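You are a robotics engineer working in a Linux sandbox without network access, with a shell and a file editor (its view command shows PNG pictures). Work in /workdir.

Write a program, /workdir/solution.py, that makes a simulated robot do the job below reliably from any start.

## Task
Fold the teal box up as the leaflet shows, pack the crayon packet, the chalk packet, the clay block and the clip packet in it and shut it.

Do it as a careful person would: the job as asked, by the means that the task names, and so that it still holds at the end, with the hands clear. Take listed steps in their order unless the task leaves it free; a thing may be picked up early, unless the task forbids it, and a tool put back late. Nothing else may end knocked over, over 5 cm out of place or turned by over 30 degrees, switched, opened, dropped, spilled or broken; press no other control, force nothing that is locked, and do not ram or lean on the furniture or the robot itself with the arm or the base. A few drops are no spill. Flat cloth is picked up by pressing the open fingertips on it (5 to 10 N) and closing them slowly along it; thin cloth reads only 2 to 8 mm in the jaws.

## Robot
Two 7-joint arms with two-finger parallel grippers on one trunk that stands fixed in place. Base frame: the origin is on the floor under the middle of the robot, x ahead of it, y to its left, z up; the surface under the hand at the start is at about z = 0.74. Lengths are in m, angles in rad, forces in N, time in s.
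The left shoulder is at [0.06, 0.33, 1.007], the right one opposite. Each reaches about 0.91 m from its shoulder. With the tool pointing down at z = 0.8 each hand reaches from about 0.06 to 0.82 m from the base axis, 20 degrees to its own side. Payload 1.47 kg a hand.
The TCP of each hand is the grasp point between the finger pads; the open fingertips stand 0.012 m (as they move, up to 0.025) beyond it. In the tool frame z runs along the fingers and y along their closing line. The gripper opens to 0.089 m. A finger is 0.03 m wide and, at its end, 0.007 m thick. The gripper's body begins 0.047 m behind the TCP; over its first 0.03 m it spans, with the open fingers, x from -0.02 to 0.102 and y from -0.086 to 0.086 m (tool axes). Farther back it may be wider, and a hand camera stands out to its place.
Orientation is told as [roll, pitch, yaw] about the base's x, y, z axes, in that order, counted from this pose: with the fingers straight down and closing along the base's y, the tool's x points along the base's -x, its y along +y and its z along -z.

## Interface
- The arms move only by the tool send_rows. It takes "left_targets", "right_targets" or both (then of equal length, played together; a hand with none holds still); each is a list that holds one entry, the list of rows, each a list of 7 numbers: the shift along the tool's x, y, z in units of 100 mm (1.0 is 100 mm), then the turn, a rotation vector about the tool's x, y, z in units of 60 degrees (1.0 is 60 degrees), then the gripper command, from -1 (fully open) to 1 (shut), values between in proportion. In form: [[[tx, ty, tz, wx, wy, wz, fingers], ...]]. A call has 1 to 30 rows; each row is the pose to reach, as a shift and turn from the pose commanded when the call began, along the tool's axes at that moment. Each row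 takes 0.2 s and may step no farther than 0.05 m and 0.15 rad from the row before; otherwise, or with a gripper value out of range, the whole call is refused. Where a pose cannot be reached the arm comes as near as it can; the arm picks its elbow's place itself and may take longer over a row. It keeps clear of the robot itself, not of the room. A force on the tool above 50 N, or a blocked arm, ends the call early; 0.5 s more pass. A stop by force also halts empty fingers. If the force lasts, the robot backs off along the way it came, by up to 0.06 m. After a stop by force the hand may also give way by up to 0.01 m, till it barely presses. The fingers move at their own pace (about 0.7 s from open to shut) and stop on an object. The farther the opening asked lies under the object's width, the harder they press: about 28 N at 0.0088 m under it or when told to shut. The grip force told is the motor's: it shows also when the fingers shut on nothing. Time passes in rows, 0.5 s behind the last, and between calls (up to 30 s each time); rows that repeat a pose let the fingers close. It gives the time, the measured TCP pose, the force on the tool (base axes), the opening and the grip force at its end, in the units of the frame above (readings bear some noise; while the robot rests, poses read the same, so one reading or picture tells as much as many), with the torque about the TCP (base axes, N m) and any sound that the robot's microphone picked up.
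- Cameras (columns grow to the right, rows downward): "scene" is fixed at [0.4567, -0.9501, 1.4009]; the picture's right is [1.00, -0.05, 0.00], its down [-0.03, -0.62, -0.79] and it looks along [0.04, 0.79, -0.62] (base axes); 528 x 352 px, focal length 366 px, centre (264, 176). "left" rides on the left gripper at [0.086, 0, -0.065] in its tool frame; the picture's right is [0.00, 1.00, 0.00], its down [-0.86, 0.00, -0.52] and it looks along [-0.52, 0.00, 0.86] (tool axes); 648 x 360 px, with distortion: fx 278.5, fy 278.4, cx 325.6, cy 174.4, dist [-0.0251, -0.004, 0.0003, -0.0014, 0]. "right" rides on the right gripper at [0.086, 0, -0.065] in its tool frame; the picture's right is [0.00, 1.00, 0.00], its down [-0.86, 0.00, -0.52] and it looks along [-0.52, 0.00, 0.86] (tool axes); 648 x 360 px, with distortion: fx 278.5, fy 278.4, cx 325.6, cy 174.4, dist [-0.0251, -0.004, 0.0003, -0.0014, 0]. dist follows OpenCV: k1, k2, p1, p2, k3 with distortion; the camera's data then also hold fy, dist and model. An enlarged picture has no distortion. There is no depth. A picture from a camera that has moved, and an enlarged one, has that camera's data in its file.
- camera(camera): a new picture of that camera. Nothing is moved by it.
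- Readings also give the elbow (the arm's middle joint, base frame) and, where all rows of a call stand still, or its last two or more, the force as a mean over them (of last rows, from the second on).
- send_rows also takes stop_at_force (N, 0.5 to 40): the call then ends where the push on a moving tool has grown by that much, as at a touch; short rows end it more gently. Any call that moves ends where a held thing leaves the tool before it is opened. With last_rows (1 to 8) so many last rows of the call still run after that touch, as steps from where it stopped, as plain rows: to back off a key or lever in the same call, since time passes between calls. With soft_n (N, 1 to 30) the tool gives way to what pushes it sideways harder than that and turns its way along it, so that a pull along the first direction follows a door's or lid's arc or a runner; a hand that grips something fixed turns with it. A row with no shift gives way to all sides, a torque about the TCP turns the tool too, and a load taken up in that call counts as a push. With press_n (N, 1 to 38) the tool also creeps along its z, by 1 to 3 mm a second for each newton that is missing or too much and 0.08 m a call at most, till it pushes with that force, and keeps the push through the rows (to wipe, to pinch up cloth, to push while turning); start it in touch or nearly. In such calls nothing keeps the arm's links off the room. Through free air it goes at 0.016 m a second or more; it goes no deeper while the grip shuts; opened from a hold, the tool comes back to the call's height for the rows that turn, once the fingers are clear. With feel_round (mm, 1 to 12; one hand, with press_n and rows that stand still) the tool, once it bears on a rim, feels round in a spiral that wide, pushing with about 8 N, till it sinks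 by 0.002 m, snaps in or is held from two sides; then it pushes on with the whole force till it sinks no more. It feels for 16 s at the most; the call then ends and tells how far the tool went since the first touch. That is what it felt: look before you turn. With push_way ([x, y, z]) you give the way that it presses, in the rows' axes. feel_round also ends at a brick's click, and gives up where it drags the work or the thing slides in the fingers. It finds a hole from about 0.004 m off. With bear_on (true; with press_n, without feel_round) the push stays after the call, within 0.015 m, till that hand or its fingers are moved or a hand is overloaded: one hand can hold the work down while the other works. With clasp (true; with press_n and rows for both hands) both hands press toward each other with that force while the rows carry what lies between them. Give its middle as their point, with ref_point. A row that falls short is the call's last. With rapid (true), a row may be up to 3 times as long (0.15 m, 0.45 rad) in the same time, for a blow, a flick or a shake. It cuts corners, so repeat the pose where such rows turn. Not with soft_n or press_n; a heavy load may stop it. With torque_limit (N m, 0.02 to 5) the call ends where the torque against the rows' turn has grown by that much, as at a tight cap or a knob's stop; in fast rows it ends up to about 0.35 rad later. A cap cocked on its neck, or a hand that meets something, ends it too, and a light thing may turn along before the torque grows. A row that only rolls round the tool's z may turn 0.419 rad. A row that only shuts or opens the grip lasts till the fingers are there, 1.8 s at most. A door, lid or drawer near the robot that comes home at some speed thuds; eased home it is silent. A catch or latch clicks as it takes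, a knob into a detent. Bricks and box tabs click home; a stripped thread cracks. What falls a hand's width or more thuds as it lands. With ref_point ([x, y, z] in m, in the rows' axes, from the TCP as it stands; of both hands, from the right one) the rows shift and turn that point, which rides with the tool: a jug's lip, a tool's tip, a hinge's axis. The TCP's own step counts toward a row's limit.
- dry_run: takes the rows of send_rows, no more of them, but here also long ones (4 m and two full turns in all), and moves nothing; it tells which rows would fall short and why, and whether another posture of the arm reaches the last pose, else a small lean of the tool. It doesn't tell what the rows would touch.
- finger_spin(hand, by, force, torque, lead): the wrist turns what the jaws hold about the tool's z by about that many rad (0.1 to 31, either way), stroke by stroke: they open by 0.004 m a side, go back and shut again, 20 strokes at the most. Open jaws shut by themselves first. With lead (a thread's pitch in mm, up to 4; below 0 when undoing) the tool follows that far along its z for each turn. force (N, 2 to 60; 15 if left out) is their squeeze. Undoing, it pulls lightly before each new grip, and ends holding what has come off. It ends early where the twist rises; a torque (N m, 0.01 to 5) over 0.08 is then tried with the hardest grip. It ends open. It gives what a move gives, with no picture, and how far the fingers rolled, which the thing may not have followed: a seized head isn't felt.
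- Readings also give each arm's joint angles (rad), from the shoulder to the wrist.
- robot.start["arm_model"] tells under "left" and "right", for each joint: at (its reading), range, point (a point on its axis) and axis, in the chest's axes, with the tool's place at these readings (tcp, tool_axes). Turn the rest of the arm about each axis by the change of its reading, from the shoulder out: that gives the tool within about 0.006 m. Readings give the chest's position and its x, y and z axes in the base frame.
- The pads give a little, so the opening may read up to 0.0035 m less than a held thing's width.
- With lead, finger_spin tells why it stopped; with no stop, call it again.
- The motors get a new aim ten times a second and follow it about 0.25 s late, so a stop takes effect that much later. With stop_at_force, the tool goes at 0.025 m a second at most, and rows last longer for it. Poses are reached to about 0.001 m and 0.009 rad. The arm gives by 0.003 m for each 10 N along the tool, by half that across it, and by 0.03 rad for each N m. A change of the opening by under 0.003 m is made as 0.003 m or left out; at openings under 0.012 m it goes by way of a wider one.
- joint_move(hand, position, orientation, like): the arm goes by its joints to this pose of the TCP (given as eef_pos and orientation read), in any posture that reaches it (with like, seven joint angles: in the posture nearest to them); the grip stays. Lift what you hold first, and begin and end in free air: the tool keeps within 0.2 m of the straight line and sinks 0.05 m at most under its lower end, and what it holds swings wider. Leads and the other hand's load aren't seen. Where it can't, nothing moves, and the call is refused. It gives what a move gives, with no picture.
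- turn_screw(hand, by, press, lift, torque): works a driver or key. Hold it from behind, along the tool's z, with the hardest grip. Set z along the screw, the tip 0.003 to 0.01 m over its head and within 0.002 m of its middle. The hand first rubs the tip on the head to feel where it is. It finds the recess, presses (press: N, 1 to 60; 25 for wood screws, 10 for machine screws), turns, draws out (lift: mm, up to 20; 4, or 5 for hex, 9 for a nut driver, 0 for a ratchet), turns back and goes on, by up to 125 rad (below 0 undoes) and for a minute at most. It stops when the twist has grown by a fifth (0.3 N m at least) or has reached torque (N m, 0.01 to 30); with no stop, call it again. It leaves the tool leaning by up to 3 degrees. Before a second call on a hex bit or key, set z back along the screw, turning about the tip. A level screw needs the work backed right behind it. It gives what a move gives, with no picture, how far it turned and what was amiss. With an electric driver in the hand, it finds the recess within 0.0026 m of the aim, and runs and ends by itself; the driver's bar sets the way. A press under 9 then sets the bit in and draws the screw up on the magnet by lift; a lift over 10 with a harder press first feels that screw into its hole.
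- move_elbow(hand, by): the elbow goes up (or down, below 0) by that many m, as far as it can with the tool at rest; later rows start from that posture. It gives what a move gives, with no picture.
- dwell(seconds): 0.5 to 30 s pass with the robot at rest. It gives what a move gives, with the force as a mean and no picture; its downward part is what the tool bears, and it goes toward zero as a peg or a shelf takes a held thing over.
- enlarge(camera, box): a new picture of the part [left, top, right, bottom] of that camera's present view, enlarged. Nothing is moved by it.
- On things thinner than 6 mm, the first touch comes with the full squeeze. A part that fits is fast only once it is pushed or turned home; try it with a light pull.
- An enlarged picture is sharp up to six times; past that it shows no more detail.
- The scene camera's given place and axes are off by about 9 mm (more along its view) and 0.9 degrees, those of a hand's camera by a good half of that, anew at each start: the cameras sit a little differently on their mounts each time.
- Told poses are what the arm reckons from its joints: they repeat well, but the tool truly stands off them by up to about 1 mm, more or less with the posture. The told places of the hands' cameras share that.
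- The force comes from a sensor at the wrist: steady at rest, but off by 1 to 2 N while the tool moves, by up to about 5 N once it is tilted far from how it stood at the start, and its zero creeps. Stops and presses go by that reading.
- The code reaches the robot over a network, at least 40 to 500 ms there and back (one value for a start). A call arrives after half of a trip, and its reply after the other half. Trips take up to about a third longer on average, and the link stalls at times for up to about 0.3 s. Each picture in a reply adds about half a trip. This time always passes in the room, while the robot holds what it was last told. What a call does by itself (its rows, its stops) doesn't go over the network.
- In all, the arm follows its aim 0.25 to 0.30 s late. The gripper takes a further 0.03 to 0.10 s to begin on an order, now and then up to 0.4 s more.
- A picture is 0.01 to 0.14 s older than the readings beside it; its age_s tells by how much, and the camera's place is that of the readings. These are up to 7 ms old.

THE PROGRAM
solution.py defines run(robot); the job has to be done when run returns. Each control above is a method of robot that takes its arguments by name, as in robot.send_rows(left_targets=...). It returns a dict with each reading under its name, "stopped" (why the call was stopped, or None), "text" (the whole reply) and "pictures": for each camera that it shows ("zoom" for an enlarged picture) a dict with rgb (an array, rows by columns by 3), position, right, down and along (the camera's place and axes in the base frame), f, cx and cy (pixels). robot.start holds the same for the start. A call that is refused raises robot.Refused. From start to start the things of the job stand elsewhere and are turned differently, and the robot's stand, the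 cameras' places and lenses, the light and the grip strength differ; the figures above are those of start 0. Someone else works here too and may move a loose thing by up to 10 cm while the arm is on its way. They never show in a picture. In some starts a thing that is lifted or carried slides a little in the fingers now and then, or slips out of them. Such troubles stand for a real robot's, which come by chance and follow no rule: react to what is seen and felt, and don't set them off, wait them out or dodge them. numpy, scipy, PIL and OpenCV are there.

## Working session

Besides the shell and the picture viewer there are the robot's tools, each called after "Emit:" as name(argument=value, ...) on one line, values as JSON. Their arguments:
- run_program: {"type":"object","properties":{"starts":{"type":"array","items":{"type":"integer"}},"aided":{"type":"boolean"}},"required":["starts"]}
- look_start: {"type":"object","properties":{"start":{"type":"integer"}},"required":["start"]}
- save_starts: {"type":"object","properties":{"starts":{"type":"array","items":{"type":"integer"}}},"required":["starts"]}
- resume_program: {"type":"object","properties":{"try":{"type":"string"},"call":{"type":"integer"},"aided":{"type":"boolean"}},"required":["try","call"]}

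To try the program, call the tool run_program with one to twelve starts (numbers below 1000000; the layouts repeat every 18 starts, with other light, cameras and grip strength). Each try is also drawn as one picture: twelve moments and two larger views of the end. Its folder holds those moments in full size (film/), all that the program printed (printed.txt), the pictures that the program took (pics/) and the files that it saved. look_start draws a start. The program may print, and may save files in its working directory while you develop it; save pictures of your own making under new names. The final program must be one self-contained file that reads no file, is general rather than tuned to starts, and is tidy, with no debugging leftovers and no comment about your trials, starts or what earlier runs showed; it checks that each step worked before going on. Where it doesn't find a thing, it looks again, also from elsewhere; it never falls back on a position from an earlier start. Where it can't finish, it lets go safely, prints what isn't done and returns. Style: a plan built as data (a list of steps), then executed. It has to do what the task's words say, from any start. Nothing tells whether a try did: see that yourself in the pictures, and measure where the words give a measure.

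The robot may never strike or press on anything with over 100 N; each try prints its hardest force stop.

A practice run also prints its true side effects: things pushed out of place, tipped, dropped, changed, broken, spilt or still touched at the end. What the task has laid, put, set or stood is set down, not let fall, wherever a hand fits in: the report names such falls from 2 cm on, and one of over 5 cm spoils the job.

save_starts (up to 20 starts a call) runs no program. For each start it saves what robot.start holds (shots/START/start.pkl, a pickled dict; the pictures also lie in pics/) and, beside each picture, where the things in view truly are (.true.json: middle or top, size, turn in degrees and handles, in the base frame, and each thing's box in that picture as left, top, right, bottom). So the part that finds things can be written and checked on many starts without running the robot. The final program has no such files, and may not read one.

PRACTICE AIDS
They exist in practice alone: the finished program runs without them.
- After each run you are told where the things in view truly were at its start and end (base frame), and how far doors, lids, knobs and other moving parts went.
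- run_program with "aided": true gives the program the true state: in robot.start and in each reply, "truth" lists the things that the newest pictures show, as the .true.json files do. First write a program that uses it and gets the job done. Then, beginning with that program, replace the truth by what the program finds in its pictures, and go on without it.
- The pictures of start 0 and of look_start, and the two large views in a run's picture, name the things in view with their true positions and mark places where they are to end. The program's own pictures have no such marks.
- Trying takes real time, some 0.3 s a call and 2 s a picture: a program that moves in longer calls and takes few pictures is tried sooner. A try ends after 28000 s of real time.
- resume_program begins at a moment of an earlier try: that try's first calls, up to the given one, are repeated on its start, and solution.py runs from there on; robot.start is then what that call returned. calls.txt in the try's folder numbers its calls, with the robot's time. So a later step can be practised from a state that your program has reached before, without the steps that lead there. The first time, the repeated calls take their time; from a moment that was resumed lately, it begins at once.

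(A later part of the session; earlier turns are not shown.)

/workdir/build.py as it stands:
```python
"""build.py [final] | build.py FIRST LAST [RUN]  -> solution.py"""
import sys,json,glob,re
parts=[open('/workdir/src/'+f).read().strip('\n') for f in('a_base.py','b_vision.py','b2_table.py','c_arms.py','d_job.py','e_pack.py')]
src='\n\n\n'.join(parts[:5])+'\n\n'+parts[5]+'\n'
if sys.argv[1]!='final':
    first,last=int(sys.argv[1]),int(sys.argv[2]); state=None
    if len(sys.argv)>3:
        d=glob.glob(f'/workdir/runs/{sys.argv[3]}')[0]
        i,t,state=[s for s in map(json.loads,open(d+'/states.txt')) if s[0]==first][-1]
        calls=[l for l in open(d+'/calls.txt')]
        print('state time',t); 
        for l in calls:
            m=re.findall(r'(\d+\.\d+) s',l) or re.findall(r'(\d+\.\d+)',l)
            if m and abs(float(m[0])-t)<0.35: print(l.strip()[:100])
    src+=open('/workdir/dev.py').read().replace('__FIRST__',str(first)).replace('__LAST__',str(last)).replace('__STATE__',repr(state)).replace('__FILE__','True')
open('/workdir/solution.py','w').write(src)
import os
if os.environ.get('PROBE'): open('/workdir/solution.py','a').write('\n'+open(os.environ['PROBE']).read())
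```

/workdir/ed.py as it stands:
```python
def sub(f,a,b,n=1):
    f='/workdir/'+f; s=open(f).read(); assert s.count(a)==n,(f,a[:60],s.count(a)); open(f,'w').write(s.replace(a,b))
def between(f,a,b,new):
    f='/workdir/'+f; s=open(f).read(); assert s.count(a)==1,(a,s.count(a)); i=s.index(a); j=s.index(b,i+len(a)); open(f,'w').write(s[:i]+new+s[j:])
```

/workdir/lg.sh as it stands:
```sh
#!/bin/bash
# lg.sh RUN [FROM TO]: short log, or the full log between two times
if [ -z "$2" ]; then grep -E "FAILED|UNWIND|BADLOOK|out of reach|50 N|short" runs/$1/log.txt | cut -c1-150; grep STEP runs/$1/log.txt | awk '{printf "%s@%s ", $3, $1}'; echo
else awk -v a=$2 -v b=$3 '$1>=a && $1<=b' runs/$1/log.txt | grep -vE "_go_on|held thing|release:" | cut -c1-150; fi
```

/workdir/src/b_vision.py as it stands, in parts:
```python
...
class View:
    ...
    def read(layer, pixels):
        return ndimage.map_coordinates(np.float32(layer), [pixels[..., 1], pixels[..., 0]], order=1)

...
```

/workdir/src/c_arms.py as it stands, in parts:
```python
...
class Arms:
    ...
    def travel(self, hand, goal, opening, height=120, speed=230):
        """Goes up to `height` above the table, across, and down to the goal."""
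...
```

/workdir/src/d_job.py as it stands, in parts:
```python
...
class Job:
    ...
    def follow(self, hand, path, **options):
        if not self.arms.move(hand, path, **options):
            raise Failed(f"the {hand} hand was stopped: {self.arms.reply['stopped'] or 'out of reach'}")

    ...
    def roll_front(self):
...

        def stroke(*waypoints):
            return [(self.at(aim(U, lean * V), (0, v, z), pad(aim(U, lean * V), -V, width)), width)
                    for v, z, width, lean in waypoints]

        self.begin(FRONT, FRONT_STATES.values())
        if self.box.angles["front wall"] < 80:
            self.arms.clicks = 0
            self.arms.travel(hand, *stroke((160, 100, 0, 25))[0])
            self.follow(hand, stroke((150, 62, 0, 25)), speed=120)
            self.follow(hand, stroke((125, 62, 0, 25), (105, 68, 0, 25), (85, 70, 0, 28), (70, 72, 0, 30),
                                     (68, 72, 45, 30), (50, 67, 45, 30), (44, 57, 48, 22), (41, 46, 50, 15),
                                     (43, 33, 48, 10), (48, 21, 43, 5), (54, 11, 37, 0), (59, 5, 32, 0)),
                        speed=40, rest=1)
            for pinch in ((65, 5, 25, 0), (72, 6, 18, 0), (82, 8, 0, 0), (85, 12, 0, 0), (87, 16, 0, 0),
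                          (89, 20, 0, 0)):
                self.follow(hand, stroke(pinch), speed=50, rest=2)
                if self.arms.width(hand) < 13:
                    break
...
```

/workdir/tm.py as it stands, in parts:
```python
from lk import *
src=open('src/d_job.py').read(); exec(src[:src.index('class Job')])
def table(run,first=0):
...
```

Emit:
run_program(starts=[36,37,38,39,40,41,42,43], aided=true)

```text
start 36: the program ran to its end; ended at 736 s after 362 calls; force stops 0; side effects: none; picture: runs/058_start36/film.png
truly, at the start (base frame, m): teal box middle [0.462, -0.216, 0.741], turned -157.0 degrees; crayon packet middle [0.578, 0.161, 0.757], turned -88.0 degrees; teal box inside top [0.462, -0.217, 0.743], turned -157.0 degrees; chalk packet middle [0.58, 0.071, 0.759], turned -88.0 degrees; clay block middle [0.708, 0.165, 0.758], turned -88.0 degrees; clip packet middle [0.71, 0.075, 0.758], turned -88.0 degrees; teal box left back ear middle [0.623, -0.27, 0.741], turned to 0.0 degrees (shut 90.0, open 0.0); teal box back wall middle [0.505, -0.32, 0.741], turned to -0.0 degrees (shut 90.0, open 0.0); teal box left side middle [0.58, -0.166, 0.741], turned to 0.0 degrees (shut 90.0, open 0.0); box leaflet middle [0.798, -0.257, 0.873], turned -77.0 degrees; teal box left lid wing middle [0.656, -0.378, 0.741], turned to 0.0 degrees (shut 90.0, open 0.0); teal box lid middle [0.547, -0.42, 0.741], turned to 0.0 degrees (shut 90.0, open 0.0); teal box left front ear middle [0.536, -0.063, 0.741], turned to -0.0 degrees (shut 90.0, open 0.0); teal box front wall middle [0.418, -0.111, 0.741], turned to -0.0 degrees (shut 90.0, open 0.0); teal box right back ear middle [0.387, -0.369, 0.741], turned to 0.0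 degrees (shut 90.0, open 0.0); order board middle [0.644, 0.118, 0.744], turned -88.0 degrees
truly, at the end (base frame, m): teal box middle [0.468, -0.214, 0.741], turned -174.0 degrees; crayon packet middle [0.578, 0.161, 0.757], turned -88.0 degrees; teal box inside top [0.468, -0.215, 0.743], turned -174.0 degrees; chalk packet middle [0.58, 0.071, 0.759], turned -88.0 degrees; clay block middle [0.708, 0.165, 0.758], turned -88.0 degrees; clip packet middle [0.71, 0.075, 0.758], turned -88.0 degrees; teal box left back ear middle [0.551, -0.29, 0.771], turned to 87.2 degrees (shut 90.0, open 0.0); teal box right back ear middle [0.404, -0.305, 0.77], turned to 87.4 degrees (shut 90.0, open 0.0); teal box back wall middle [0.48, -0.326, 0.742], turned to 0.1 degrees (shut 90.0, open 0.0); teal box left side middle [0.572, -0.203, 0.768], turned to 84.7 degrees (shut 90.0, open 0.0); teal box right side middle [0.366, -0.224, 0.768], turned to 86.5 degrees (shut 90.0, open 0.0); teal box left front ear middle [0.534, -0.122, 0.771], turned to 87.6 degrees (shut 90.0, open 0.0); teal box right front ear middle [0.386, -0.137, 0.77], turned to 87.5 degrees (shut 90.0, open 0.0); teal box inner wall middle [0.456, -0.093, 0.806], turned to 22.5 degrees (shut 90.0, open 0.0); teal box front wall middle [0.457, -0.107, 0.758], turned to 38.0 degrees (shut 90.0, open 0.0); teal box lid middle [0.491, -0.434, 0.742], turned to -0.1 degrees (shut 90.0, open 0.0)
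truly, parts that move: teal box left back ear turns from 90 (shut) to 0 (open) degrees: 0 at the start, -17.4 to 150 on the way, 87.2 at the end; teal box back wall turns from 90 (shut) to 0 (open) degrees: -0 at the start, -0.9 to 1.4 on the way, 0.1 at the end; teal box left side turns from 90 (shut) to 0 (open) degrees: 0 at the start, 0 to 142.5 on the way, 84.7 at the end; teal box left lid wing turns from 90 (shut) to 0 (open) degrees: 0 at the start, 0 to 0.1 on the way, 0.1 at the end; teal box lid turns from 90 (shut) to 0 (open) degrees: 0 at the start, -0.4 to 0 on the way, -0.1 at the end; teal box left front ear turns from 90 (shut) to 0 (open) degrees: -0 at the start, -17.4 to 149.9 on the way, 87.6 at the end; teal box front wall turns from 90 (shut) to 0 (open) degrees: -0 at the start, -0.1 to 81.7 on the way, 38 at the end; teal box right back ear turns from 90 (shut) to 0 (open) degrees: 0 at the start, -25.9 to 150.1 on the way, 87.4 at the end
Could not roll the inner wall down: the inner wall sprang back
Could not roll the inner wall down: the inner wall sprang back
Could not roll the inner wall down: the tabs did not click home
Could not roll the inner wall down: the inner wall sprang back
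Could not roll the inner wall down: the inner wall sprang back
Could not roll the inner wall down: the inner wall sprang back
Not done: roll the inner wall down, slide the lid clear, fold the left wing, slide the box within reach, fold the right wing, fold the flap, fold the back wall up, pack the crayon packet, pack the chalk packet, pack the clay block, pack the clip packet, shut the lid

start 37: the program ran to its end; ended at 754 s after 356 calls; force stops 0; side effects: none; picture: runs/058_start37/film.png
truly, at the start (base frame, m): teal box middle [0.495, -0.277, 0.741], turned -152.0 degrees; crayon packet middle [0.661, 0.21, 0.757], turned -175.0 degrees; teal box inside top [0.495, -0.278, 0.743], turned -152.0 degrees; chalk packet middle [0.572, 0.202, 0.759], turned -175.0 degrees; clay block middle [0.674, 0.081, 0.758], turned -175.0 degrees; clip packet middle [0.584, 0.072, 0.758], turned -175.0 degrees; teal box front wall middle [0.441, -0.177, 0.741], turned to -0.0 degrees (shut 90.0, open 0.0); teal box wall top middle [0.427, -0.15, 0.741], turned to -0.0 degrees (shut 90.0, open 0.0); teal box inner wall middle [0.413, -0.124, 0.741], turned to -0.0 degrees (shut 90.0, open 0.0); teal box right front ear middle [0.329, -0.238, 0.741], turned to -0.0 degrees (shut 90.0, open 0.0); teal box left front ear middle [0.554, -0.117, 0.741], turned to -0.0 degrees (shut 90.0, open 0.0); teal box right side middle [0.382, -0.337, 0.741], turned to 0.0 degrees (shut 90.0, open 0.0); teal box left side middle [0.608, -0.216, 0.741], turned to 0.0 degrees (shut 90.0, open 0.0); order board middle [0.623, 0.141, 0.744], turned -175.0 degrees; teal box back wall middle [0.548, -0.376, 0.741], turned to -0.0 degrees (shut 90.0, open 0.0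); teal box right back ear middle [0.435, -0.436, 0.741], turned to 0.0 degrees (shut 90.0, open 0.0)
truly, at the end (base frame, m): teal box middle [0.474, -0.244, 0.741], turned -177.0 degrees; crayon packet middle [0.661, 0.21, 0.757], turned -175.0 degrees; teal box inside top [0.474, -0.245, 0.743], turned -177.0 degrees; clay block middle [0.674, 0.081, 0.758], turned -175.0 degrees; clip packet middle [0.584, 0.072, 0.758], turned -175.0 degrees; teal box left back ear middle [0.552, -0.325, 0.77], turned to 87.2 degrees (shut 90.0, open 0.0); teal box right back ear middle [0.406, -0.332, 0.768], turned to 87.3 degrees (shut 90.0, open 0.0); teal box back wall middle [0.479, -0.357, 0.742], turned to 0.1 degrees (shut 90.0, open 0.0); teal box right side middle [0.373, -0.248, 0.768], turned to 90.8 degrees (shut 90.0, open 0.0); teal box left side middle [0.578, -0.239, 0.768], turned to 85.0 degrees (shut 90.0, open 0.0); teal box left front ear middle [0.544, -0.156, 0.77], turned to 87.5 degrees (shut 90.0, open 0.0); teal box right front ear middle [0.398, -0.163, 0.768], turned to 87.5 degrees (shut 90.0, open 0.0); teal box inner wall middle [0.468, -0.121, 0.805], turned to 8.6 degrees (shut 90.0, open 0.0); teal box front wall middle [0.469, -0.136, 0.757], turned to 35.9 degrees (shut 90.0, open 0.0); teal box lid middle [0.484, -0.465, 0.742], turned to -0.1 degrees (shut 90.0, open 0.0); teal box wall top middle [0.468, -0.115, 0.776], turned to 59.5 degrees (shut 90.0, open 0.0)
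truly, parts that move: teal box front wall turns from 90 (shut) to 0 (open) degrees: -0 at the start, -0.4 to 81.7 on the way, 35.9 at the end; teal box wall top turns from 90 (shut) to 0 (open) degrees: -0 at the start, -0.2 to 103 on the way, 59.5 at the end; teal box inner wall turns from 90 (shut) to 0 (open) degrees: -0 at the start, -1.6 to 23 on the way, 8.6 at the end; teal box right front ear turns from 90 (shut) to 0 (open) degrees: -0 at the start, -51.3 to 149.6 on the way, 87.5 at the end; teal box left front ear turns from 90 (shut) to 0 (open) degrees: -0 at the start, -19 to 149.6 on the way, 87.5 at the end; teal box right side turns from 90 (shut) to 0 (open) degrees: 0 at the start, 0 to 152.7 on the way, 90.8 at the end; teal box left side turns from 90 (shut) to 0 (open) degrees: 0 at the start, 0 to 143.1 on the way, 85 at the end; teal box back wall turns from 90 (shut) to 0 (open) degrees: -0 at the start, -0.7 to 0.4 on the way, 0.1 at the end
Could not roll the inner wall down: the inner wall sprang back
Could not roll the inner wall down: the box does not look as expected
Could not roll the inner wall down: the box does not look as expected
Could not roll the inner wall down: the inner wall sprang back
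Could not roll the inner wall down: the inner wall sprang back
Could not roll the inner wall down: the inner wall sprang back
Not done: roll the inner wall down, slide the lid clear, fold the left wing, slide the box within reach, fold the right wing, fold the flap, fold the back wall up, pack the crayon packet, pack the chalk packet, pack the clay block, pack the clip packet, shut the lid

start 38: the program ran to its end; ended at 992 s after 439 calls; force stops 0; side effects: none; picture: runs/058_start38/film.png
truly, at the start (base frame, m): teal box middle [0.564, -0.101, 0.741], turned 166.0 degrees; crayon packet middle [0.672, 0.186, 0.757], turned 69.0 degrees; teal box inside top [0.564, -0.102, 0.743], turned 166.0 degrees; chalk packet middle [0.705, 0.27, 0.759], turned 69.0 degrees; clay block middle [0.551, 0.234, 0.758], turned 69.0 degrees; clip packet middle [0.584, 0.318, 0.758], turned 69.0 degrees; teal box right side middle [0.44, -0.069, 0.741], turned to 0.0 degrees (shut 90.0, open 0.0); teal box right back ear middle [0.412, -0.178, 0.741], turned to 0.0 degrees (shut 90.0, open 0.0); teal box back wall middle [0.536, -0.211, 0.741], turned to -0.0 degrees (shut 90.0, open 0.0); teal box right front ear middle [0.468, 0.04, 0.741], turned to -0.0 degrees (shut 90.0, open 0.0); teal box right lid wing middle [0.395, -0.289, 0.741], turned to 0.0 degrees (shut 90.0, open 0.0); teal box front wall middle [0.592, 0.009, 0.741], turned to -0.0 degrees (shut 90.0, open 0.0); teal box lid middle [0.509, -0.315, 0.741], turned to 0.0 degrees (shut 90.0, open 0.0); teal box wall top middle [0.599, 0.038, 0.741], turned to -0.0 degrees (shut 90.0, open 0.0); order board middle [0.628, 0.252, 0.744], turned 69.0 degrees; teal box left side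 middle [0.688, -0.132, 0.741], turned to 0.0 degrees (shut 90.0, open 0.0)
truly, at the end (base frame, m): teal box middle [0.497, -0.104, 0.741], turned 179.0 degrees; crayon packet middle [0.46, -0.075, 0.751], turned 89.0 degrees; teal box inside top [0.497, -0.106, 0.743], turned 179.0 degrees; chalk packet middle [0.456, -0.143, 0.753], turned 89.0 degrees; clay block middle [0.543, -0.144, 0.752], turned 90.0 degrees; clip packet middle [0.548, -0.076, 0.752], turned 90.0 degrees; teal box lid flap middle [0.496, -0.192, 0.953], turned to 62.0 degrees (shut 90.0, open 0.0); teal box lid middle [0.496, -0.219, 0.863], turned to 45.3 degrees (shut 90.0, open 0.0); teal box wall top middle [0.498, -0.02, 0.795], turned to 83.6 degrees (shut 90.0, open 0.0); teal box left lid wing middle [0.593, -0.199, 0.865], turned to 91.0 degrees (shut 90.0, open 0.0); teal box right lid wing middle [0.399, -0.197, 0.865], turned to 90.2 degrees (shut 90.0, open 0.0); order board middle [0.628, 0.252, 0.744], turned 69.0 degrees; teal box front wall middle [0.498, -0.017, 0.768], turned to 89.5 degrees (shut 90.0, open 0.0); teal box inner wall middle [0.498, -0.024, 0.769], turned to 95.6 degrees (shut 90.0, open 0.0); teal box back wall middle [0.496, -0.208, 0.762], turned to 49.1 degrees (shut 90.0, open 0.0); teal box left side middle [0.599, -0.105, 0.768], turned to 88.9 degrees (shut 90.0, open 0.0)
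truly, parts that move: teal box right side turns from 90 (shut) to 0 (open) degrees: 0 at the start, 0 to 145.2 on the way, 88.9 at the end; teal box right back ear turns from 90 (shut) to 0 (open) degrees: 0 at the start, -24.9 to 150.6 on the way, 88.3 at the end; teal box back wall turns from 90 (shut) to 0 (open) degrees: -0 at the start, -0.3 to 90.5 on the way, 49.1 at the end; teal box right front ear turns from 90 (shut) to 0 (open) degrees: -0 at the start, -24.9 to 149.8 on the way, 89.6 at the end; teal box right lid wing turns from 90 (shut) to 0 (open) degrees: 0 at the start, 0 to 153.6 on the way, 90.2 at the end; teal box front wall turns from 90 (shut) to 0 (open) degrees: -0 at the start, -0.1 to 90.5 on the way, 89.5 at the end; teal box lid turns from 90 (shut) to 0 (open) degrees: 0 at the start, -0.9 to 78.1 on the way, 45.3 at the end; teal box wall top turns from 90 (shut) to 0 (open) degrees: -0 at the start, -0.3 to 97.8 on the way, 83.6 at the end
Could not shut the lid: the right hand was stopped: stopped in row 2 (right hand): the force on the tool changed by as much as was asked; the commanded pose now lies on the row's line, as far along as the tool got
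Could not shut the lid: the right hand was stopped: stopped in row 9 (right hand): the force on the tool changed by as much as was asked; the commanded pose now lies on the row's line, as far along as the tool got
Could not shut the lid: the box does not look as expected
Could not shut the lid: the box does not look as expected
Could not shut the lid: the box does not look as expected
Could not shut the lid: the box does not look as expected
Not done: shut the lid

start 39: the program ran to its end; ended at 188 s after 110 calls; force stops 0; side effects: none; picture: runs/058_start39/film.png
truly, at the start (base frame, m): teal box middle [0.457, -0.299, 0.741], turned 148.0 degrees; crayon packet middle [0.696, 0.048, 0.757], turned 79.0 degrees; teal box inside top [0.456, -0.301, 0.743], turned 148.0 degrees; chalk packet middle [0.713, 0.137, 0.759], turned 79.0 degrees; clay block middle [0.569, 0.073, 0.758], turned 79.0 degrees; clip packet middle [0.586, 0.162, 0.758], turned 79.0 degrees; teal box right side middle [0.349, -0.231, 0.741], turned to 0.0 degrees (shut 90.0, open 0.0); teal box right back ear middle [0.289, -0.326, 0.741], turned to 0.0 degrees (shut 90.0, open 0.0); teal box right front ear middle [0.409, -0.136, 0.741], turned to 0.0 degrees (shut 90.0, open 0.0); teal box back wall middle [0.397, -0.395, 0.741], turned to -0.0 degrees (shut 90.0, open 0.0); teal box front wall middle [0.518, -0.203, 0.741], turned to -0.0 degrees (shut 90.0, open 0.0); teal box wall top middle [0.533, -0.178, 0.741], turned to -0.0 degrees (shut 90.0, open 0.0); teal box inner wall middle [0.549, -0.153, 0.741], turned to -0.0 degrees (shut 90.0, open 0.0); teal box left side middle [0.566, -0.367, 0.741], turned to -0.0 degrees (shut 90.0, open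 0.0); teal box right lid wing middle [0.238, -0.427, 0.741], turned to 0.0 degrees (shut 90.0, open 0.0); teal box lid middle [0.34, -0.487, 0.741], turned to -0.0 degrees (shut 90.0, open 0.0)
truly, at the end (base frame, m): teal box middle [0.457, -0.299, 0.741], turned 148.0 degrees; crayon packet middle [0.696, 0.048, 0.757], turned 79.0 degrees; teal box inside top [0.456, -0.301, 0.743], turned 148.0 degrees; chalk packet middle [0.713, 0.137, 0.759], turned 79.0 degrees; clay block middle [0.569, 0.073, 0.758], turned 79.0 degrees; clip packet middle [0.586, 0.162, 0.758], turned 79.0 degrees; teal box lid middle [0.34, -0.487, 0.741], turned to -0.0 degrees (shut 90.0, open 0.0); teal box back wall middle [0.397, -0.395, 0.741], turned to -0.0 degrees (shut 90.0, open 0.0); teal box right lid wing middle [0.238, -0.427, 0.741], turned to 0.0 degrees (shut 90.0, open 0.0); teal box left lid wing middle [0.438, -0.552, 0.741], turned to 0.0 degrees (shut 90.0, open 0.0); teal box right back ear middle [0.289, -0.326, 0.741], turned to 0.0 degrees (shut 90.0, open 0.0); teal box left back ear middle [0.506, -0.463, 0.741], turned to 0.0 degrees (shut 90.0, open 0.0); teal box inner wall middle [0.549, -0.153, 0.741], turned to -0.0 degrees (shut 90.0, open 0.0); teal box lid flap middle [0.285, -0.574, 0.741], turned to 0.0 degrees (shut 90.0, open 0.0); teal box wall top middle [0.533, -0.178, 0.741], turned to -0.0 degrees (shut 90.0, open 0.0); teal box front wall middle [0.518, -0.203, 0.741], turned to -0.0 degrees (shut 90.0, open 0.0)
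truly, parts that move: teal box right side turns from 90 (shut) to 0 (open) degrees: 0 at the start, 0 to 0 on the way, 0 at the end; teal box right back ear turns from 90 (shut) to 0 (open) degrees: 0 at the start, 0 to 0 on the way, 0 at the end; teal box right front ear turns from 90 (shut) to 0 (open) degrees: 0 at the start, 0 to 0 on the way, 0 at the end; teal box back wall turns from 90 (shut) to 0 (open) degrees: -0 at the start, -0 to -0 on the way, -0 at the end; teal box front wall turns from 90 (shut) to 0 (open) degrees: -0 at the start, -0 to -0 on the way, -0 at the end; teal box wall top turns from 90 (shut) to 0 (open) degrees: -0 at the start, -0 to -0 on the way, -0 at the end; teal box inner wall turns from 90 (shut) to 0 (open) degrees: -0 at the start, -0 to -0 on the way, -0 at the end; teal box left side turns from 90 (shut) to 0 (open) degrees: -0 at the start, -0 to -0 on the way, -0 at the end
Could not slide the blank clear: the left hand did not get through
Could not slide the blank clear: the left hand did not get through
Could not slide the blank clear: the left hand did not get through
Could not slide the blank clear: the left hand did not get through
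Could not slide the blank clear: the left hand did not get through
Could not slide the blank clear: the left hand did not get through
Not done: slide the blank clear, fold the right side up, fold the left side up, fold the left back ear in, fold the right back ear in, fold the left front ear in, fold the right front ear in, fold the front wall up, roll the inner wall down, slide the lid clear, fold the left wing, slide the box within reach, fold the right wing, fold the flap, fold the back wall up, pack the crayon packet, pack the chalk packet, pack the clay block, pack the clip packet, shut the lid

start 40: the program ran to its end; ended at 743 s after 375 calls; force stops 0; side effects: none; picture: runs/058_start40/film.png
truly, at the start (base frame, m): teal box middle [0.454, -0.167, 0.741], turned -165.0 degrees; crayon packet middle [0.422, 0.279, 0.757], turned -109.0 degrees; teal box inside top [0.454, -0.169, 0.743], turned -165.0 degrees; chalk packet middle [0.392, 0.194, 0.759], turned -109.0 degrees; clay block middle [0.545, 0.237, 0.758], turned -109.0 degrees; clip packet middle [0.515, 0.152, 0.758], turned -109.0 degrees; teal box front wall middle [0.424, -0.058, 0.741], turned to -0.0 degrees (shut 90.0, open 0.0); teal box wall top middle [0.416, -0.029, 0.741], turned to -0.0 degrees (shut 90.0, open 0.0); teal box inner wall middle [0.408, -0.001, 0.741], turned to -0.0 degrees (shut 90.0, open 0.0); teal box left side middle [0.577, -0.133, 0.741], turned to 0.0 degrees (shut 90.0, open 0.0); teal box left front ear middle [0.547, -0.025, 0.741], turned to -0.0 degrees (shut 90.0, open 0.0); teal box right side middle [0.33, -0.201, 0.741], turned to 0.0 degrees (shut 90.0, open 0.0); teal box right front ear middle [0.301, -0.093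, 0.741], turned to -0.0 degrees (shut 90.0, open 0.0); teal box back wall middle [0.484, -0.276, 0.741], turned to -0.0 degrees (shut 90.0, open 0.0); teal box left back ear middle [0.607, -0.242, 0.741], turned to 0.0 degrees (shut 90.0, open 0.0); teal box right back ear middle [0.36, -0.31, 0.741], turned to 0.0 degrees (shut 90.0, open 0.0)
truly, at the end (base frame, m): teal box wall top middle [0.491, -0.022, 0.795], turned to 85.1 degrees (shut 90.0, open 0.0); teal box front wall middle [0.491, -0.019, 0.768], turned to 89.5 degrees (shut 90.0, open 0.0); teal box inner wall middle [0.491, -0.026, 0.769], turned to 94.1 degrees (shut 90.0, open 0.0); teal box lid flap middle [0.492, -0.03, 0.766], turned to 86.7 degrees (shut 90.0, open 0.0); teal box lid middle [0.493, -0.111, 0.791], turned to 93.3 degrees (shut 90.0, open 0.0); teal box left lid wing middle [0.589, -0.107, 0.77], turned to 93.1 degrees (shut 90.0, open 0.0); teal box left side middle [0.595, -0.103, 0.768], turned to 89.6 degrees (shut 90.0, open 0.0); teal box right side middle [0.392, -0.108, 0.768], turned to 90.0 degrees (shut 90.0, open 0.0); order board middle [0.468, 0.215, 0.744], turned -109.0 degrees; teal box back wall middle [0.495, -0.192, 0.768], turned to 89.0 degrees (shut 90.0, open 0.0); box leaflet middle [0.81, -0.114, 0.873], turned -82.0 degrees
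truly, parts that move: teal box front wall turns from 90 (shut) to 0 (open) degrees: -0 at the start, -0.5 to 90.5 on the way, 89.5 at the end; teal box wall top turns from 90 (shut) to 0 (open) degrees: -0 at the start, -0.2 to 97.1 on the way, 85.1 at the end; teal box inner wall turns from 90 (shut) to 0 (open) degrees: -0 at the start, -3.1 to 108.8 on the way, 94.1 at the end; teal box left side turns from 90 (shut) to 0 (open) degrees: 0 at the start, 0 to 145.1 on the way, 89.6 at the end; teal box left front ear turns from 90 (shut) to 0 (open) degrees: -0 at the start, -24.4 to 149.2 on the way, 89.6 at the end; teal box right side turns from 90 (shut) to 0 (open) degrees: 0 at the start, 0 to 152.5 on the way, 90 at the end; teal box right front ear turns from 90 (shut) to 0 (open) degrees: -0 at the start, -50.9 to 149.3 on the way, 89.6 at the end; teal box back wall turns from 90 (shut) to 0 (open) degrees: -0 at the start, -0.7 to 90.5 on the way, 89 at the end
The box is folded, packed and shut.

start 41: the program ran to its end; ended at 1068 s after 466 calls; force stops 0; side effects: none; picture: runs/058_start41/film.png
truly, at the start (base frame, m): teal box middle [0.49, -0.139, 0.741], turned -152.0 degrees; crayon packet middle [0.552, 0.147, 0.757], turned -12.0 degrees; teal box inside top [0.491, -0.141, 0.743], turned -152.0 degrees; chalk packet middle [0.64, 0.128, 0.759], turned -12.0 degrees; clay block middle [0.578, 0.274, 0.758], turned -12.0 degrees; clip packet middle [0.666, 0.255, 0.758], turned -12.0 degrees; teal box right front ear middle [0.324, -0.101, 0.741], turned to -0.0 degrees (shut 90.0, open 0.0); teal box front wall middle [0.437, -0.039, 0.741], turned to -0.0 degrees (shut 90.0, open 0.0); teal box wall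 top middle [0.422, -0.013, 0.741], turned to -0.0 degrees (shut 90.0, open 0.0); teal box right side middle [0.377, -0.2, 0.741], turned to 0.0 degrees (shut 90.0, open 0.0); teal box inner wall middle [0.408, 0.013, 0.741], turned to -0.0 degrees (shut 90.0, open 0.0); order board middle [0.609, 0.201, 0.744], turned -12.0 degrees; teal box left front ear middle [0.55, 0.021, 0.741], turned to -0.0 degrees (shut 90.0, open 0.0); teal box right back ear middle [0.431, -0.299, 0.741], turned to 0.0 degrees (shut 90.0, open 0.0); teal box back wall middle [0.544, -0.239, 0.741], turned to -0.0 degrees (shut 90.0, open 0.0); teal box left side middle [0.603, -0.078, 0.741], turned to 0.0 degrees (shut 90.0, open 0.0)
truly, at the end (base frame, m): teal box middle [0.494, -0.099, 0.741], turned -179.0 degrees; crayon packet middle [0.458, -0.07, 0.751], turned 90.0 degrees; teal box inside top [0.494, -0.101, 0.743], turned -179.0 degrees; chalk packet middle [0.454, -0.14, 0.753], turned 91.0 degrees; clay block middle [0.541, -0.139, 0.752], turned 91.0 degrees; clip packet middle [0.544, -0.069, 0.752], turned 90.0 degrees; teal box lid flap middle [0.495, -0.187, 0.953], turned to 61.6 degrees (shut 90.0, open 0.0); teal box lid middle [0.495, -0.214, 0.863], turned to 45.6 degrees (shut 90.0, open 0.0); order board middle [0.609, 0.201, 0.744], turned -12.0 degrees; teal box wall top middle [0.493, -0.016, 0.795], turned to 85.2 degrees (shut 90.0, open 0.0); teal box right lid wing middle [0.398, -0.194, 0.865], turned to 89.7 degrees (shut 90.0, open 0.0); teal box left lid wing middle [0.591, -0.192, 0.865], turned to 92.5 degrees (shut 90.0, open 0.0); teal box front wall middle [0.493, -0.013, 0.768], turned to 89.5 degrees (shut 90.0, open 0.0); teal box inner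 wall middle [0.493, -0.02, 0.769], turned to 94.0 degrees (shut 90.0, open 0.0); teal box back wall middle [0.495, -0.203, 0.762], turned to 49.2 degrees (shut 90.0, open 0.0); teal box left side middle [0.596, -0.098, 0.768], turned to 88.9 degrees (shut 90.0, open 0.0)
truly, parts that move: teal box right front ear turns from 90 (shut) to 0 (open) degrees: -0 at the start, -25.7 to 149.8 on the way, 89.6 at the end; teal box front wall turns from 90 (shut) to 0 (open) degrees: -0 at the start, -0.1 to 90.5 on the way, 89.5 at the end; teal box wall top turns from 90 (shut) to 0 (open) degrees: -0 at the start, -0.3 to 97.4 on the way, 85.2 at the end; teal box right side turns from 90 (shut) to 0 (open) degrees: 0 at the start, 0 to 145.5 on the way, 89 at the end; teal box inner wall turns from 90 (shut) to 0 (open) degrees: -0 at the start, -2.3 to 109.1 on the way, 94 at the end; teal box left front ear turns from 90 (shut) to 0 (open) degrees: -0 at the start, -20.2 to 149.9 on the way, 89.6 at the end; teal box right back ear turns from 90 (shut) to 0 (open) degrees: 0 at the start, -25.7 to 149.9 on the way, 87.9 at the end; teal box back wall turns from 90 (shut) to 0 (open) degrees: -0 at the start, -0.3 to 90.5 on the way, 49.2 at the end
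Could not shut the lid: the right hand was stopped: stopped in row 2 (right hand): the force on the tool changed by as much as was asked; the commanded pose now lies on the row's line, as far along as the tool got
Could not shut the lid: the right hand was stopped: stopped in row 10 (right hand): the force on the tool changed by as much as was asked; the commanded pose now lies on the row's line, as far along as the tool got
Could not shut the lid: the box does not look as expected
Could not shut the lid: the box does not look as expected
Could not shut the lid: the box does not look as expected
Could not shut the lid: the box does not look as expected
Not done: shut the lid

start 42: the program ran to its end; ended at 878 s after 397 calls; force stops 0; side effects: none; picture: runs/058_start42/film.png
truly, at the start (base frame, m): teal box middle [0.522, -0.118, 0.741], turned 171.0 degrees; crayon packet middle [0.498, 0.211, 0.757], turned 12.0 degrees; teal box inside top [0.522, -0.119, 0.743], turned 171.0 degrees; chalk packet middle [0.586, 0.23, 0.759], turned 12.0 degrees; clay block middle [0.471, 0.338, 0.758], turned 12.0 degrees; clip packet middle [0.559, 0.357, 0.758], turned 12.0 degrees; teal box front wall middle [0.541, -0.006, 0.741], turned to -0.0 degrees (shut 90.0, open 0.0); teal box wall top middle [0.545, 0.023, 0.741], turned to -0.0 degrees (shut 90.0, open 0.0); teal box inner wall middle [0.55, 0.052, 0.741], turned to -0.0 degrees (shut 90.0, open 0.0); teal box right front ear middle [0.414, 0.014, 0.741], turned to -0.0 degrees (shut 90.0, open 0.0); teal box right side middle [0.396, -0.097, 0.741], turned to 0.0 degrees (shut 90.0, open 0.0); teal box left front ear middle [0.667, -0.027, 0.741], turned to -0.0 degrees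 (shut 90.0, open 0.0); teal box left side middle [0.649, -0.138, 0.741], turned to 0.0 degrees (shut 90.0, open 0.0); teal box back wall middle [0.504, -0.23, 0.741], turned to -0.0 degrees (shut 90.0, open 0.0); order board middle [0.528, 0.284, 0.744], turned 12.0 degrees; teal box right back ear middle [0.378, -0.208, 0.741], turned to 0.0 degrees (shut 90.0, open 0.0)
truly, at the end (base frame, m): teal box wall top middle [0.492, -0.032, 0.795], turned to 84.7 degrees (shut 90.0, open 0.0); teal box front wall middle [0.492, -0.028, 0.768], turned to 89.5 degrees (shut 90.0, open 0.0); teal box inner wall middle [0.492, -0.035, 0.769], turned to 94.5 degrees (shut 90.0, open 0.0); teal box lid flap middle [0.493, -0.04, 0.766], turned to 85.3 degrees (shut 90.0, open 0.0); teal box lid middle [0.498, -0.122, 0.791], turned to 94.5 degrees (shut 90.0, open 0.0); teal box left side middle [0.599, -0.108, 0.768], turned to 89.7 degrees (shut 90.0, open 0.0); teal box left lid wing middle [0.594, -0.113, 0.77], turned to 92.3 degrees (shut 90.0, open 0.0); teal box right side middle [0.396, -0.122, 0.768], turned to 89.9 degrees (shut 90.0, open 0.0); teal box back wall middle [0.503, -0.202, 0.768], turned to 87.8 degrees (shut 90.0, open 0.0); order board middle [0.528, 0.284, 0.744], turned 12.0 degrees; box leaflet middle [0.873, -0.165, 0.873], turned -98.0 degrees; practice cloth middle [0.71, -0.688, 0.755], its own corners [[0.623, -0.621, 0.76], [0.602, -0.756, 0.742], [0.788, -0.744, 0.752], [0.808, -0.641, 0.741]], 31% lying open
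truly, parts that move: teal box front wall turns from 90 (shut) to 0 (open) degrees: -0 at the start, -0.5 to 90.5 on the way, 89.5 at the end; teal box wall top turns from 90 (shut) to 0 (open) degrees: -0 at the start, -0.3 to 97.6 on the way, 84.7 at the end; teal box inner wall turns from 90 (shut) to 0 (open) degrees: -0 at the start, -2.2 to 109.3 on the way, 94.5 at the end; teal box right front ear turns from 90 (shut) to 0 (open) degrees: -0 at the start, -69.3 to 149.2 on the way, 89.6 at the end; teal box right side turns from 90 (shut) to 0 (open) degrees: 0 at the start, 0 to 158.1 on the way, 89.9 at the end; teal box left front ear turns from 90 (shut) to 0 (open) degrees: -0 at the start, -18.6 to 149.8 on the way, 89.6 at the end; teal box left side turns from 90 (shut) to 0 (open) degrees: 0 at the start, 0 to 143 on the way, 89.7 at the end; teal box back wall turns from 90 (shut) to 0 (open) degrees: -0 at the start, -1 to 90.5 on the way, 87.8 at the end
Could not fold the right side up: the right side stands at only 83 degrees
The box is folded, packed and shut.

start 43: the program ran to its end; ended at 746 s after 382 calls; force stops 0; side effects: none; picture: runs/058_start43/film.png
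truly, at the start (base frame, m): teal box middle [0.507, -0.209, 0.741], turned -177.0 degrees; crayon packet middle [0.619, 0.173, 0.757], turned 141.0 degrees; teal box inside top [0.507, -0.211, 0.743], turned -177.0 degrees; chalk packet middle [0.549, 0.23, 0.759], turned 141.0 degrees; clay block middle [0.537, 0.072, 0.758], turned 141.0 degrees; clip packet middle [0.467, 0.129, 0.758], turned 141.0 degrees; teal box back wall middle [0.512, -0.322, 0.742], turned to 0.0 degrees (shut 90.0, open 0.0); teal box left side middle [0.635, -0.203, 0.741], turned to -0.0 degrees (shut 90.0, open 0.0); teal box front wall middle [0.501, -0.096, 0.742], turned to -0.0 degrees (shut 90.0, open 0.0); teal box right side middle [0.379, -0.216, 0.741], turned to -0.0 degrees (shut 90.0, open 0.0); teal box wall top middle [0.5, -0.066, 0.741], turned to 0.0 degrees (shut 90.0, open 0.0); teal box left back ear middle [0.64, -0.315, 0.741], turned to 0.0 degrees (shut 90.0, open 0.0); teal box left front ear middle [0.629, -0.09, 0.742], turned to -0.0 degrees (shut 90.0, open 0.0); teal box right back ear middle [0.385, -0.328, 0.741], turned to 0.0 degrees (shut 90.0, open 0.0); teal box inner wall middle [0.498, -0.037, 0.741], turned to 0.0 degrees (shut 90.0, open 0.0); teal box right front ear middle [0.373, -0.103, 0.742], turned to -0.0 degrees (shut 90.0, open 0.0)
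truly, at the end (base frame, m): teal box wall top middle [0.465, -0.027, 0.795], turned to 85.3 degrees (shut 90.0, open 0.0); teal box front wall middle [0.465, -0.024, 0.768], turned to 89.5 degrees (shut 90.0, open 0.0); teal box inner wall middle [0.466, -0.031, 0.769], turned to 93.9 degrees (shut 90.0, open 0.0); teal box lid flap middle [0.466, -0.035, 0.766], turned to 85.3 degrees (shut 90.0, open 0.0); teal box lid middle [0.473, -0.117, 0.791], turned to 94.5 degrees (shut 90.0, open 0.0); teal box left side middle [0.573, -0.102, 0.768], turned to 89.6 degrees (shut 90.0, open 0.0); teal box left lid wing middle [0.568, -0.107, 0.77], turned to 92.7 degrees (shut 90.0, open 0.0); order board middle [0.543, 0.151, 0.744], turned 141.0 degrees; teal box right lid wing middle [0.376, -0.123, 0.77], turned to 90.8 degrees (shut 90.0, open 0.0); teal box right side middle [0.371, -0.119, 0.768], turned to 89.9 degrees (shut 90.0, open 0.0); teal box back wall middle [0.479, -0.198, 0.768], turned to 87.8 degrees (shut 90.0, open 0.0); box leaflet middle [0.832, -0.149, 0.873], turned -91.0 degrees
truly, parts that move: teal box back wall turns from 90 (shut) to 0 (open) degrees: 0 at the start, -0.6 to 90.5 on the way, 87.8 at the end; teal box left side turns from 90 (shut) to 0 (open) degrees: -0 at the start, -0 to 144 on the way, 89.6 at the end; teal box front wall turns from 90 (shut) to 0 (open) degrees: -0 at the start, -0.2 to 90.5 on the way, 89.5 at the end; teal box right side turns from 90 (shut) to 0 (open) degrees: -0 at the start, -0 to 154.4 on the way, 89.9 at the end; teal box wall top turns from 90 (shut) to 0 (open) degrees: 0 at the start, -0.3 to 96.8 on the way, 85.3 at the end; teal box left back ear turns from 90 (shut) to 0 (open) degrees: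 0 at the start, -21.4 to 150.2 on the way, 89.5 at the end; teal box left front ear turns from 90 (shut) to 0 (open) degrees: -0 at the start, -21.5 to 148.9 on the way, 89.6 at the end; teal box right back ear turns from 90 (shut) to 0 (open) degrees: 0 at the start, -57.4 to 150.1 on the way, 89.5 at the end
The box is folded, packed and shut.
```

```bash
cd /workdir && for s in 36 37; do grep -E "UNWIND|reach|50 N" runs/058_start$s/log.txt | cut -c1-120 | head -4; T=$(grep "STEP 8" runs/058_start$s/log.txt | head -1 | awk '{print $1}'); ./lg.sh 058_start$s $((T+12)) $((T+85)) | grep -E "raise_front|roll_front|_play|LOOK|hold:" | cut -c1-110 | head -22; done; echo; T=$(grep "STEP 9" runs/058_start40/log.txt | head -1 | awk '{print $1}'); ./lg.sh 058_start40 $((T-12)) $((T+30)) | cut -c1-110 | head -16
```

```text
  47  UNWIND right -155 -38 127 105 36 56 25
 337    hold:919 r 0.2 -42.4 13.7 w29.6 F -1 0 -0   
 339    hold:926 r 0.2 -41.7 8.4 w30.0 F -2 1 15 off8  
 340    hold:929 r 0.0 -41.7 8.1 w30.8 F -3 3 28 off15  
 340  LOOK #28 484.1 -213.0 9.6 | 2.1 -1.0 -0.4 | e0.29 n197 m0 
 356    raise_front:1125 l 0.1 133.5 46.5 w36.5 F 0 4 1   fw15 wt39 iw14
 359    raise_front:1126 l 0.1 143.9 33.8 w2.7 F 1 -5 -1 off4  fw11 wt41 iw22
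 363    raise_front:1129 l -0.1 88.9 82.1 w3.0 F -2 3 -4   fw82 rs86 wt9 iw-0
 366    raise_front:1130 l -0.2 119.2 72.0 w30.0 F 0 1 0   fw48 wt21 iw8
 367    raise_front:1131 l -0.0 119.6 117.4 w30.0 F 0 0 -0   fw40
 369  LOOK #29 487.4 -219.1 9.4 | 3.4 -3.1 -0.6 | e0.63 n180 m0 fw39/40 iw2/8
 372    roll_front:1149 l 0.2 150.7 64.0 w0.0 F -2 4 5   fw7 wt59 iw22
 379    roll_front:1150 l -0.8 60.4 20.8 w35.7 F 3 -17 12 off21  ls90 fw73 rs90 wt74 iw41
 380    roll_front:1156 l -1.1 62.3 21.2 w34.6 F 2 -17 12 off21  
 381    roll_front:1156 l -1.3 64.8 22.1 w33.8 F 2 -19 11 off22  fw71
 383    roll_front:1156 l -1.5 69.7 21.6 w33.8 F 1 -14 12 off18  fw64
 384    roll_front:1156 l -1.5 79.8 19.1 w31.9 F -1 -3 9 off9  fw51 wt78
 386    roll_front:1156 l -1.8 84.2 19.5 w30.0 F -1 -1 4 off5  fw46 iw39
 388    roll_front:1156 l -2.1 88.1 20.7 w30.0 F -2 -0 2   lfe85 fw42 rs88 rfe86
 389    roll_front:1159 l 0.5 82.3 17.9 w35.3 F -0 0 5 off4  ls88 lfe95 fw48 wt82 rfe96 iw36
 392    roll_front:1160 l 0.5 82.9 80.9 w30.4 F 1 0 1   ls85 lfe88 fw40 wt55 rfe88 iw25
 395  BADLOOK #30 486.1 -215.6 9.8 | 3.1 -4.6 -0.2 | e0.69 n134 m6335 fw35/38 wt24/44 iw3/21
 395  LOOK #30 485.9 -215.2 9.8 | 2.9 -4.2 -0.2 | e0.68 n182 m0 fw34/38 wt47/44 iw21/21
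 366    hold:919 r -1.1 -42.1 14.0 w29.7 F -0 -1 0   
 368    hold:926 r -1.2 -41.8 9.2 w30.5 F -1 2 18 off8  
 370    hold:929 r -1.5 -41.9 8.9 w30.8 F -1 4 28 off13  
 370  LOOK #29 473.6 -236.1 2.8 | 0.6 -0.1 -0.2 | e0.32 n188 m0 
 388    raise_front:1125 l 0.8 133.8 44.9 w35.9 F 0 4 0   fw13 wt40 iw13
 391    raise_front:1126 l 0.4 143.6 32.7 w3.2 F 3 -5 -1 off4  fw9 wt43 iw21
 395    raise_front:1129 l -0.4 88.8 79.8 w2.7 F -1 4 -5 off4  fw82 wt9 iw-0
 398    raise_front:1130 l -0.2 119.3 71.1 w30.0 F 1 1 0   fw46 wt22 iw8
 399    raise_front:1131 l 0.1 118.7 115.7 w30.0 F 0 0 -0   fw40
 401  LOOK #30 474.9 -244.0 2.5 | 1.9 -3.0 -0.5 | e0.68 n172 m0 fw38/40 iw3/8
 404    roll_front:1149 l 0.4 150.5 62.8 w0.0 F -0 4 4   fw6 wt61 iw22
 411    roll_front:1150 l -0.0 67.5 16.8 w42.9 F 0 -4 11 off13  fw66 wt88 rs90 ls90
 412    roll_front:1156 l 0.1 70.7 15.5 w42.4 F 0 -5 11 off11  fw62 wt90
 414    roll_front:1156 l 0.3 74.7 16.1 w42.1 F 1 -4 11 off11  fw58
 415    roll_front:1156 l 0.1 76.7 16.1 w42.1 F 1 -3 10 off9  fw56 wt93
 417    roll_front:1156 l 0.0 82.9 15.7 w37.5 F 0 -1 6 off4  fw48 wt97 iw19
 418    roll_front:1156 l 0.1 85.3 17.4 w32.7 F 0 1 4   fw43
 420    roll_front:1156 l -0.3 88.6 19.7 w30.5 F 0 1 2   fw38 lfe85 ls86
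 422    roll_front:1159 l 0.7 83.6 15.3 w35.1 F -0 4 4   fw43 wt102 iw17 rfe102 lfe104
 424    roll_front:1160 l -0.5 82.6 79.3 w30.0 F 0 0 -1   fw35 wt58 iw9 rfe88 lfe88
 426  BADLOOK #31 475.6 -244.1 2.4 | 2.6 -4.1 -0.6 | e0.66 n135 m2472 rs88/90 fw36/35 wt25/58 iw4/9
 426  LOOK #31 474.9 -243.7 2.5 | 1.9 -3.7 -0.5 | e0.64 n174 m0 rs89/90 fw32/35 wt48/58 iw23/9

 339    raise_front:1126 l 1.0 145.1 31.9 w2.8 F 2 -3 1   fw9 wt48 iw17
 343    raise_front:1129 l 0.4 89.0 81.9 w3.2 F 0 4 -4   fw83 wt9 iw-3
 346    raise_front:1130 l 0.1 119.2 71.4 w30.0 F 0 1 0   fw48 wt25 iw5
 347    raise_front:1131 l 0.1 118.9 116.2 w30.0 F 0 0 0   fw41
 350  LOOK #29 475.0 -147.0 3.1 | 1.0 -2.0 0.1 | e0.56 n161 m0 
 350 STEP 9 roll the inner wall down #164
 353    roll_front:1149 l 1.6 150.5 62.8 w0.0 F -2 4 7   fw16 wt55 iw15
 362    _after_stop:653 r -0.9 -40.9 8.9 w31.6 F -3 -3 32 off16  fw90 wt97 iw56 ls90 lfe90 rs90 rfe90
 362    _play:641 l 1.3 73.9 5.7 w33.2 F 0 -3 -1   
 362    roll_front:1150 l 1.3 73.9 5.7 w33.2 F 0 -3 -1   
 364    roll_front:1156 l 1.4 76.9 5.2 w26.8 F 1 -1 0   iw64
 365    roll_front:1156 l 1.2 79.4 5.9 w22.8 F 3 -3 -2   wt85 iw80
 367    roll_front:1156 l 1.2 85.7 6.4 w9.2 F 1 4 -0 off4  wt71 iw109 ls88
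 368    roll_front:1159 l 0.6 82.2 15.1 w30.4 F 0 -0 0   wt78 iw101
 370    roll_front:1160 l 0.3 83.2 80.5 w30.4 F 0 0 0   
 372  LOOK #30 474.8 -146.2 3.2 | 0.8 -1.2 0.2 | e0.84 n161 m0 rs89/90 fw88/90 wt85/79 iw94/100
```

```bash
cd /workdir && for r in $(ls runs | grep -E "^0(49|51|54|58)"); do T=$(grep "STEP 9" runs/$r/log.txt | head -1 | awk '{print $1}'); [ -z "$T" ] && continue; echo -n "$r "; ./lg.sh $r $((T-3)) $((T+5)) | grep -E "raise_front|roll_front|LOOK" | tail -2 | awk '{if ($2=="LOOK") printf "err %s %s | ", $8,$9; else {for(i=4;i<=NF;i++) printf "%s ", $i}}'; python3 - <<E
import json
L=[json.loads(l) for l in open('runs/$r/looks.txt')]
l=[x for x in L if x['step']==8]
if l: l=l[-1]; print(' | before', *['%.0f'%l['now'].get(n,-99) for n in('front wall','wall top','inner wall')])
else: print()
E
done
```

```text
049_start1 err 0.7 -0.4 | -1.1 151.4 63.1 w0.0 F -2 5 6 fw17 wt46 iw22  | before 40 19 8
049_start11 err 1.1 -0.2 | -0.5 149.4 63.1 w0.0 F -2 4 6 fw17 wt54 iw16  | before 42 21 5
049_start13 err 2.2 0.1 | 2.4 151.0 63.9 w0.0 F -1 4 6 off3 fw18 wt46 iw20  | before 40 20 8
049_start16 err 0.9 -2.1 | 0.2 152.3 64.5 w0.0 F -4 4 6 off3 fw18 wt52 iw14  | before 42 24 4
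049_start3 1.6 120.4 117.4 w29.9 F 0 0 -0 fw40 err 1.7 -2.1 |  | before 40 24 6
049_start8 err -0.1 -1.0 | -0.6 151.6 62.0 w0.0 F -3 4 6 fw15 wt52 iw18  | before 41 21 6
051_start20 err 0.9 -0.4 | 1.5 151.8 62.7 w0.0 F -2 3 5 fw17 wt52 iw16  | before 41 24 6
051_start23 err 0.2 -0.8 | 0.3 151.8 62.5 w0.0 F -1 4 5 fw16 wt51 iw17  | before 40 23 6
051_start26 err 0.3 -0.9 | -0.6 149.9 63.8 w0.0 F -1 4 6 fw18 wt54 iw14  | before 42 23 3
051_start28 err 2.0 -2.7 | -0.1 150.6 63.1 w0.0 F -2 4 5 fw16 wt56 iw15  | before 42 23 4
051_start29 err 2.1 -2.9 | -0.6 151.3 63.6 w0.0 F -2 5 5 fw17 wt53 iw17  | before 42 22 5
051_start31 err -0.1 -0.5 | -1.0 149.7 64.4 w0.0 F -2 3 6 fw18 wt49 iw19  | before 41 20 7
051_start32 err -1.0 -0.2 | 1.9 151.4 63.0 w0.0 F -1 4 6 fw17 wt53 iw14  | before 41 24 4
054_start18 err 1.5 1.4 | 0.3 151.4 65.0 w0.0 F -3 5 6 off3 iw18 wt44 fw19  | before 41 19 7
058_start36 err 3.4 -3.1 | 0.2 150.7 64.0 w0.0 F -2 4 5 fw7 wt59 iw22  | before 40 19 8
058_start37 err 1.9 -3.0 | 0.4 150.5 62.8 w0.0 F -0 4 4 fw6 wt61 iw22  | before 40 20 8
058_start38 err 0.6 -2.1 | 1.8 152.0 64.3 w0.0 F -2 4 6 off4 fw18 wt52 iw14  | before 41 23 4
058_start40 err 1.0 -2.0 | 1.6 150.5 62.8 w0.0 F -2 4 7 fw16 wt55 iw15  | before 41 23 4
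058_start41 err 2.0 -1.4 | 0.2 150.9 63.4 w0.0 F -1 4 5 fw17 wt54 iw16  | before 41 23 5
058_start42 err 0.9 -1.0 | 0.7 150.8 64.2 w0.0 F -2 4 6 fw18 wt50 iw16  | before 41 21 6
058_start43 err 1.7 -2.2 | -0.0 150.6 63.8 w0.0 F -2 4 6 fw17 wt53 iw17  | before 40 23 6
```

```bash
cd /workdir && python3 - <<'E'
exec(open('ed.py').read())
f='src/d_job.py'
sub(f,'''            self.arms.travel(hand, *stroke((160, 100, 0, 25))[0])
            self.follow(hand, stroke((150, 62, 0, 25)), speed=120)
            self.follow(hand, stroke((125, 62, 0, 25), (105, 68, 0, 25),''','''            self.arms.travel(hand, *stroke((185, 58, 0, 25))[0])
            self.follow(hand, stroke((150, 58, 0, 25)), speed=80)
            self.follow(hand, stroke((125, 60, 0, 25), (105, 66, 0, 25),''')
E
cat > p2.py <<'E'
_follow = Job.follow
def _each(job, hand, path, **kw):
    for p in path: _follow(job, hand, [p], **kw)
Job.follow = _each
E
PROBE=p2.py python3 build.py 9 10 058_start36
```

```text
state time 368.7
166 368.7 s send_rows
167 368.9 s camera
```

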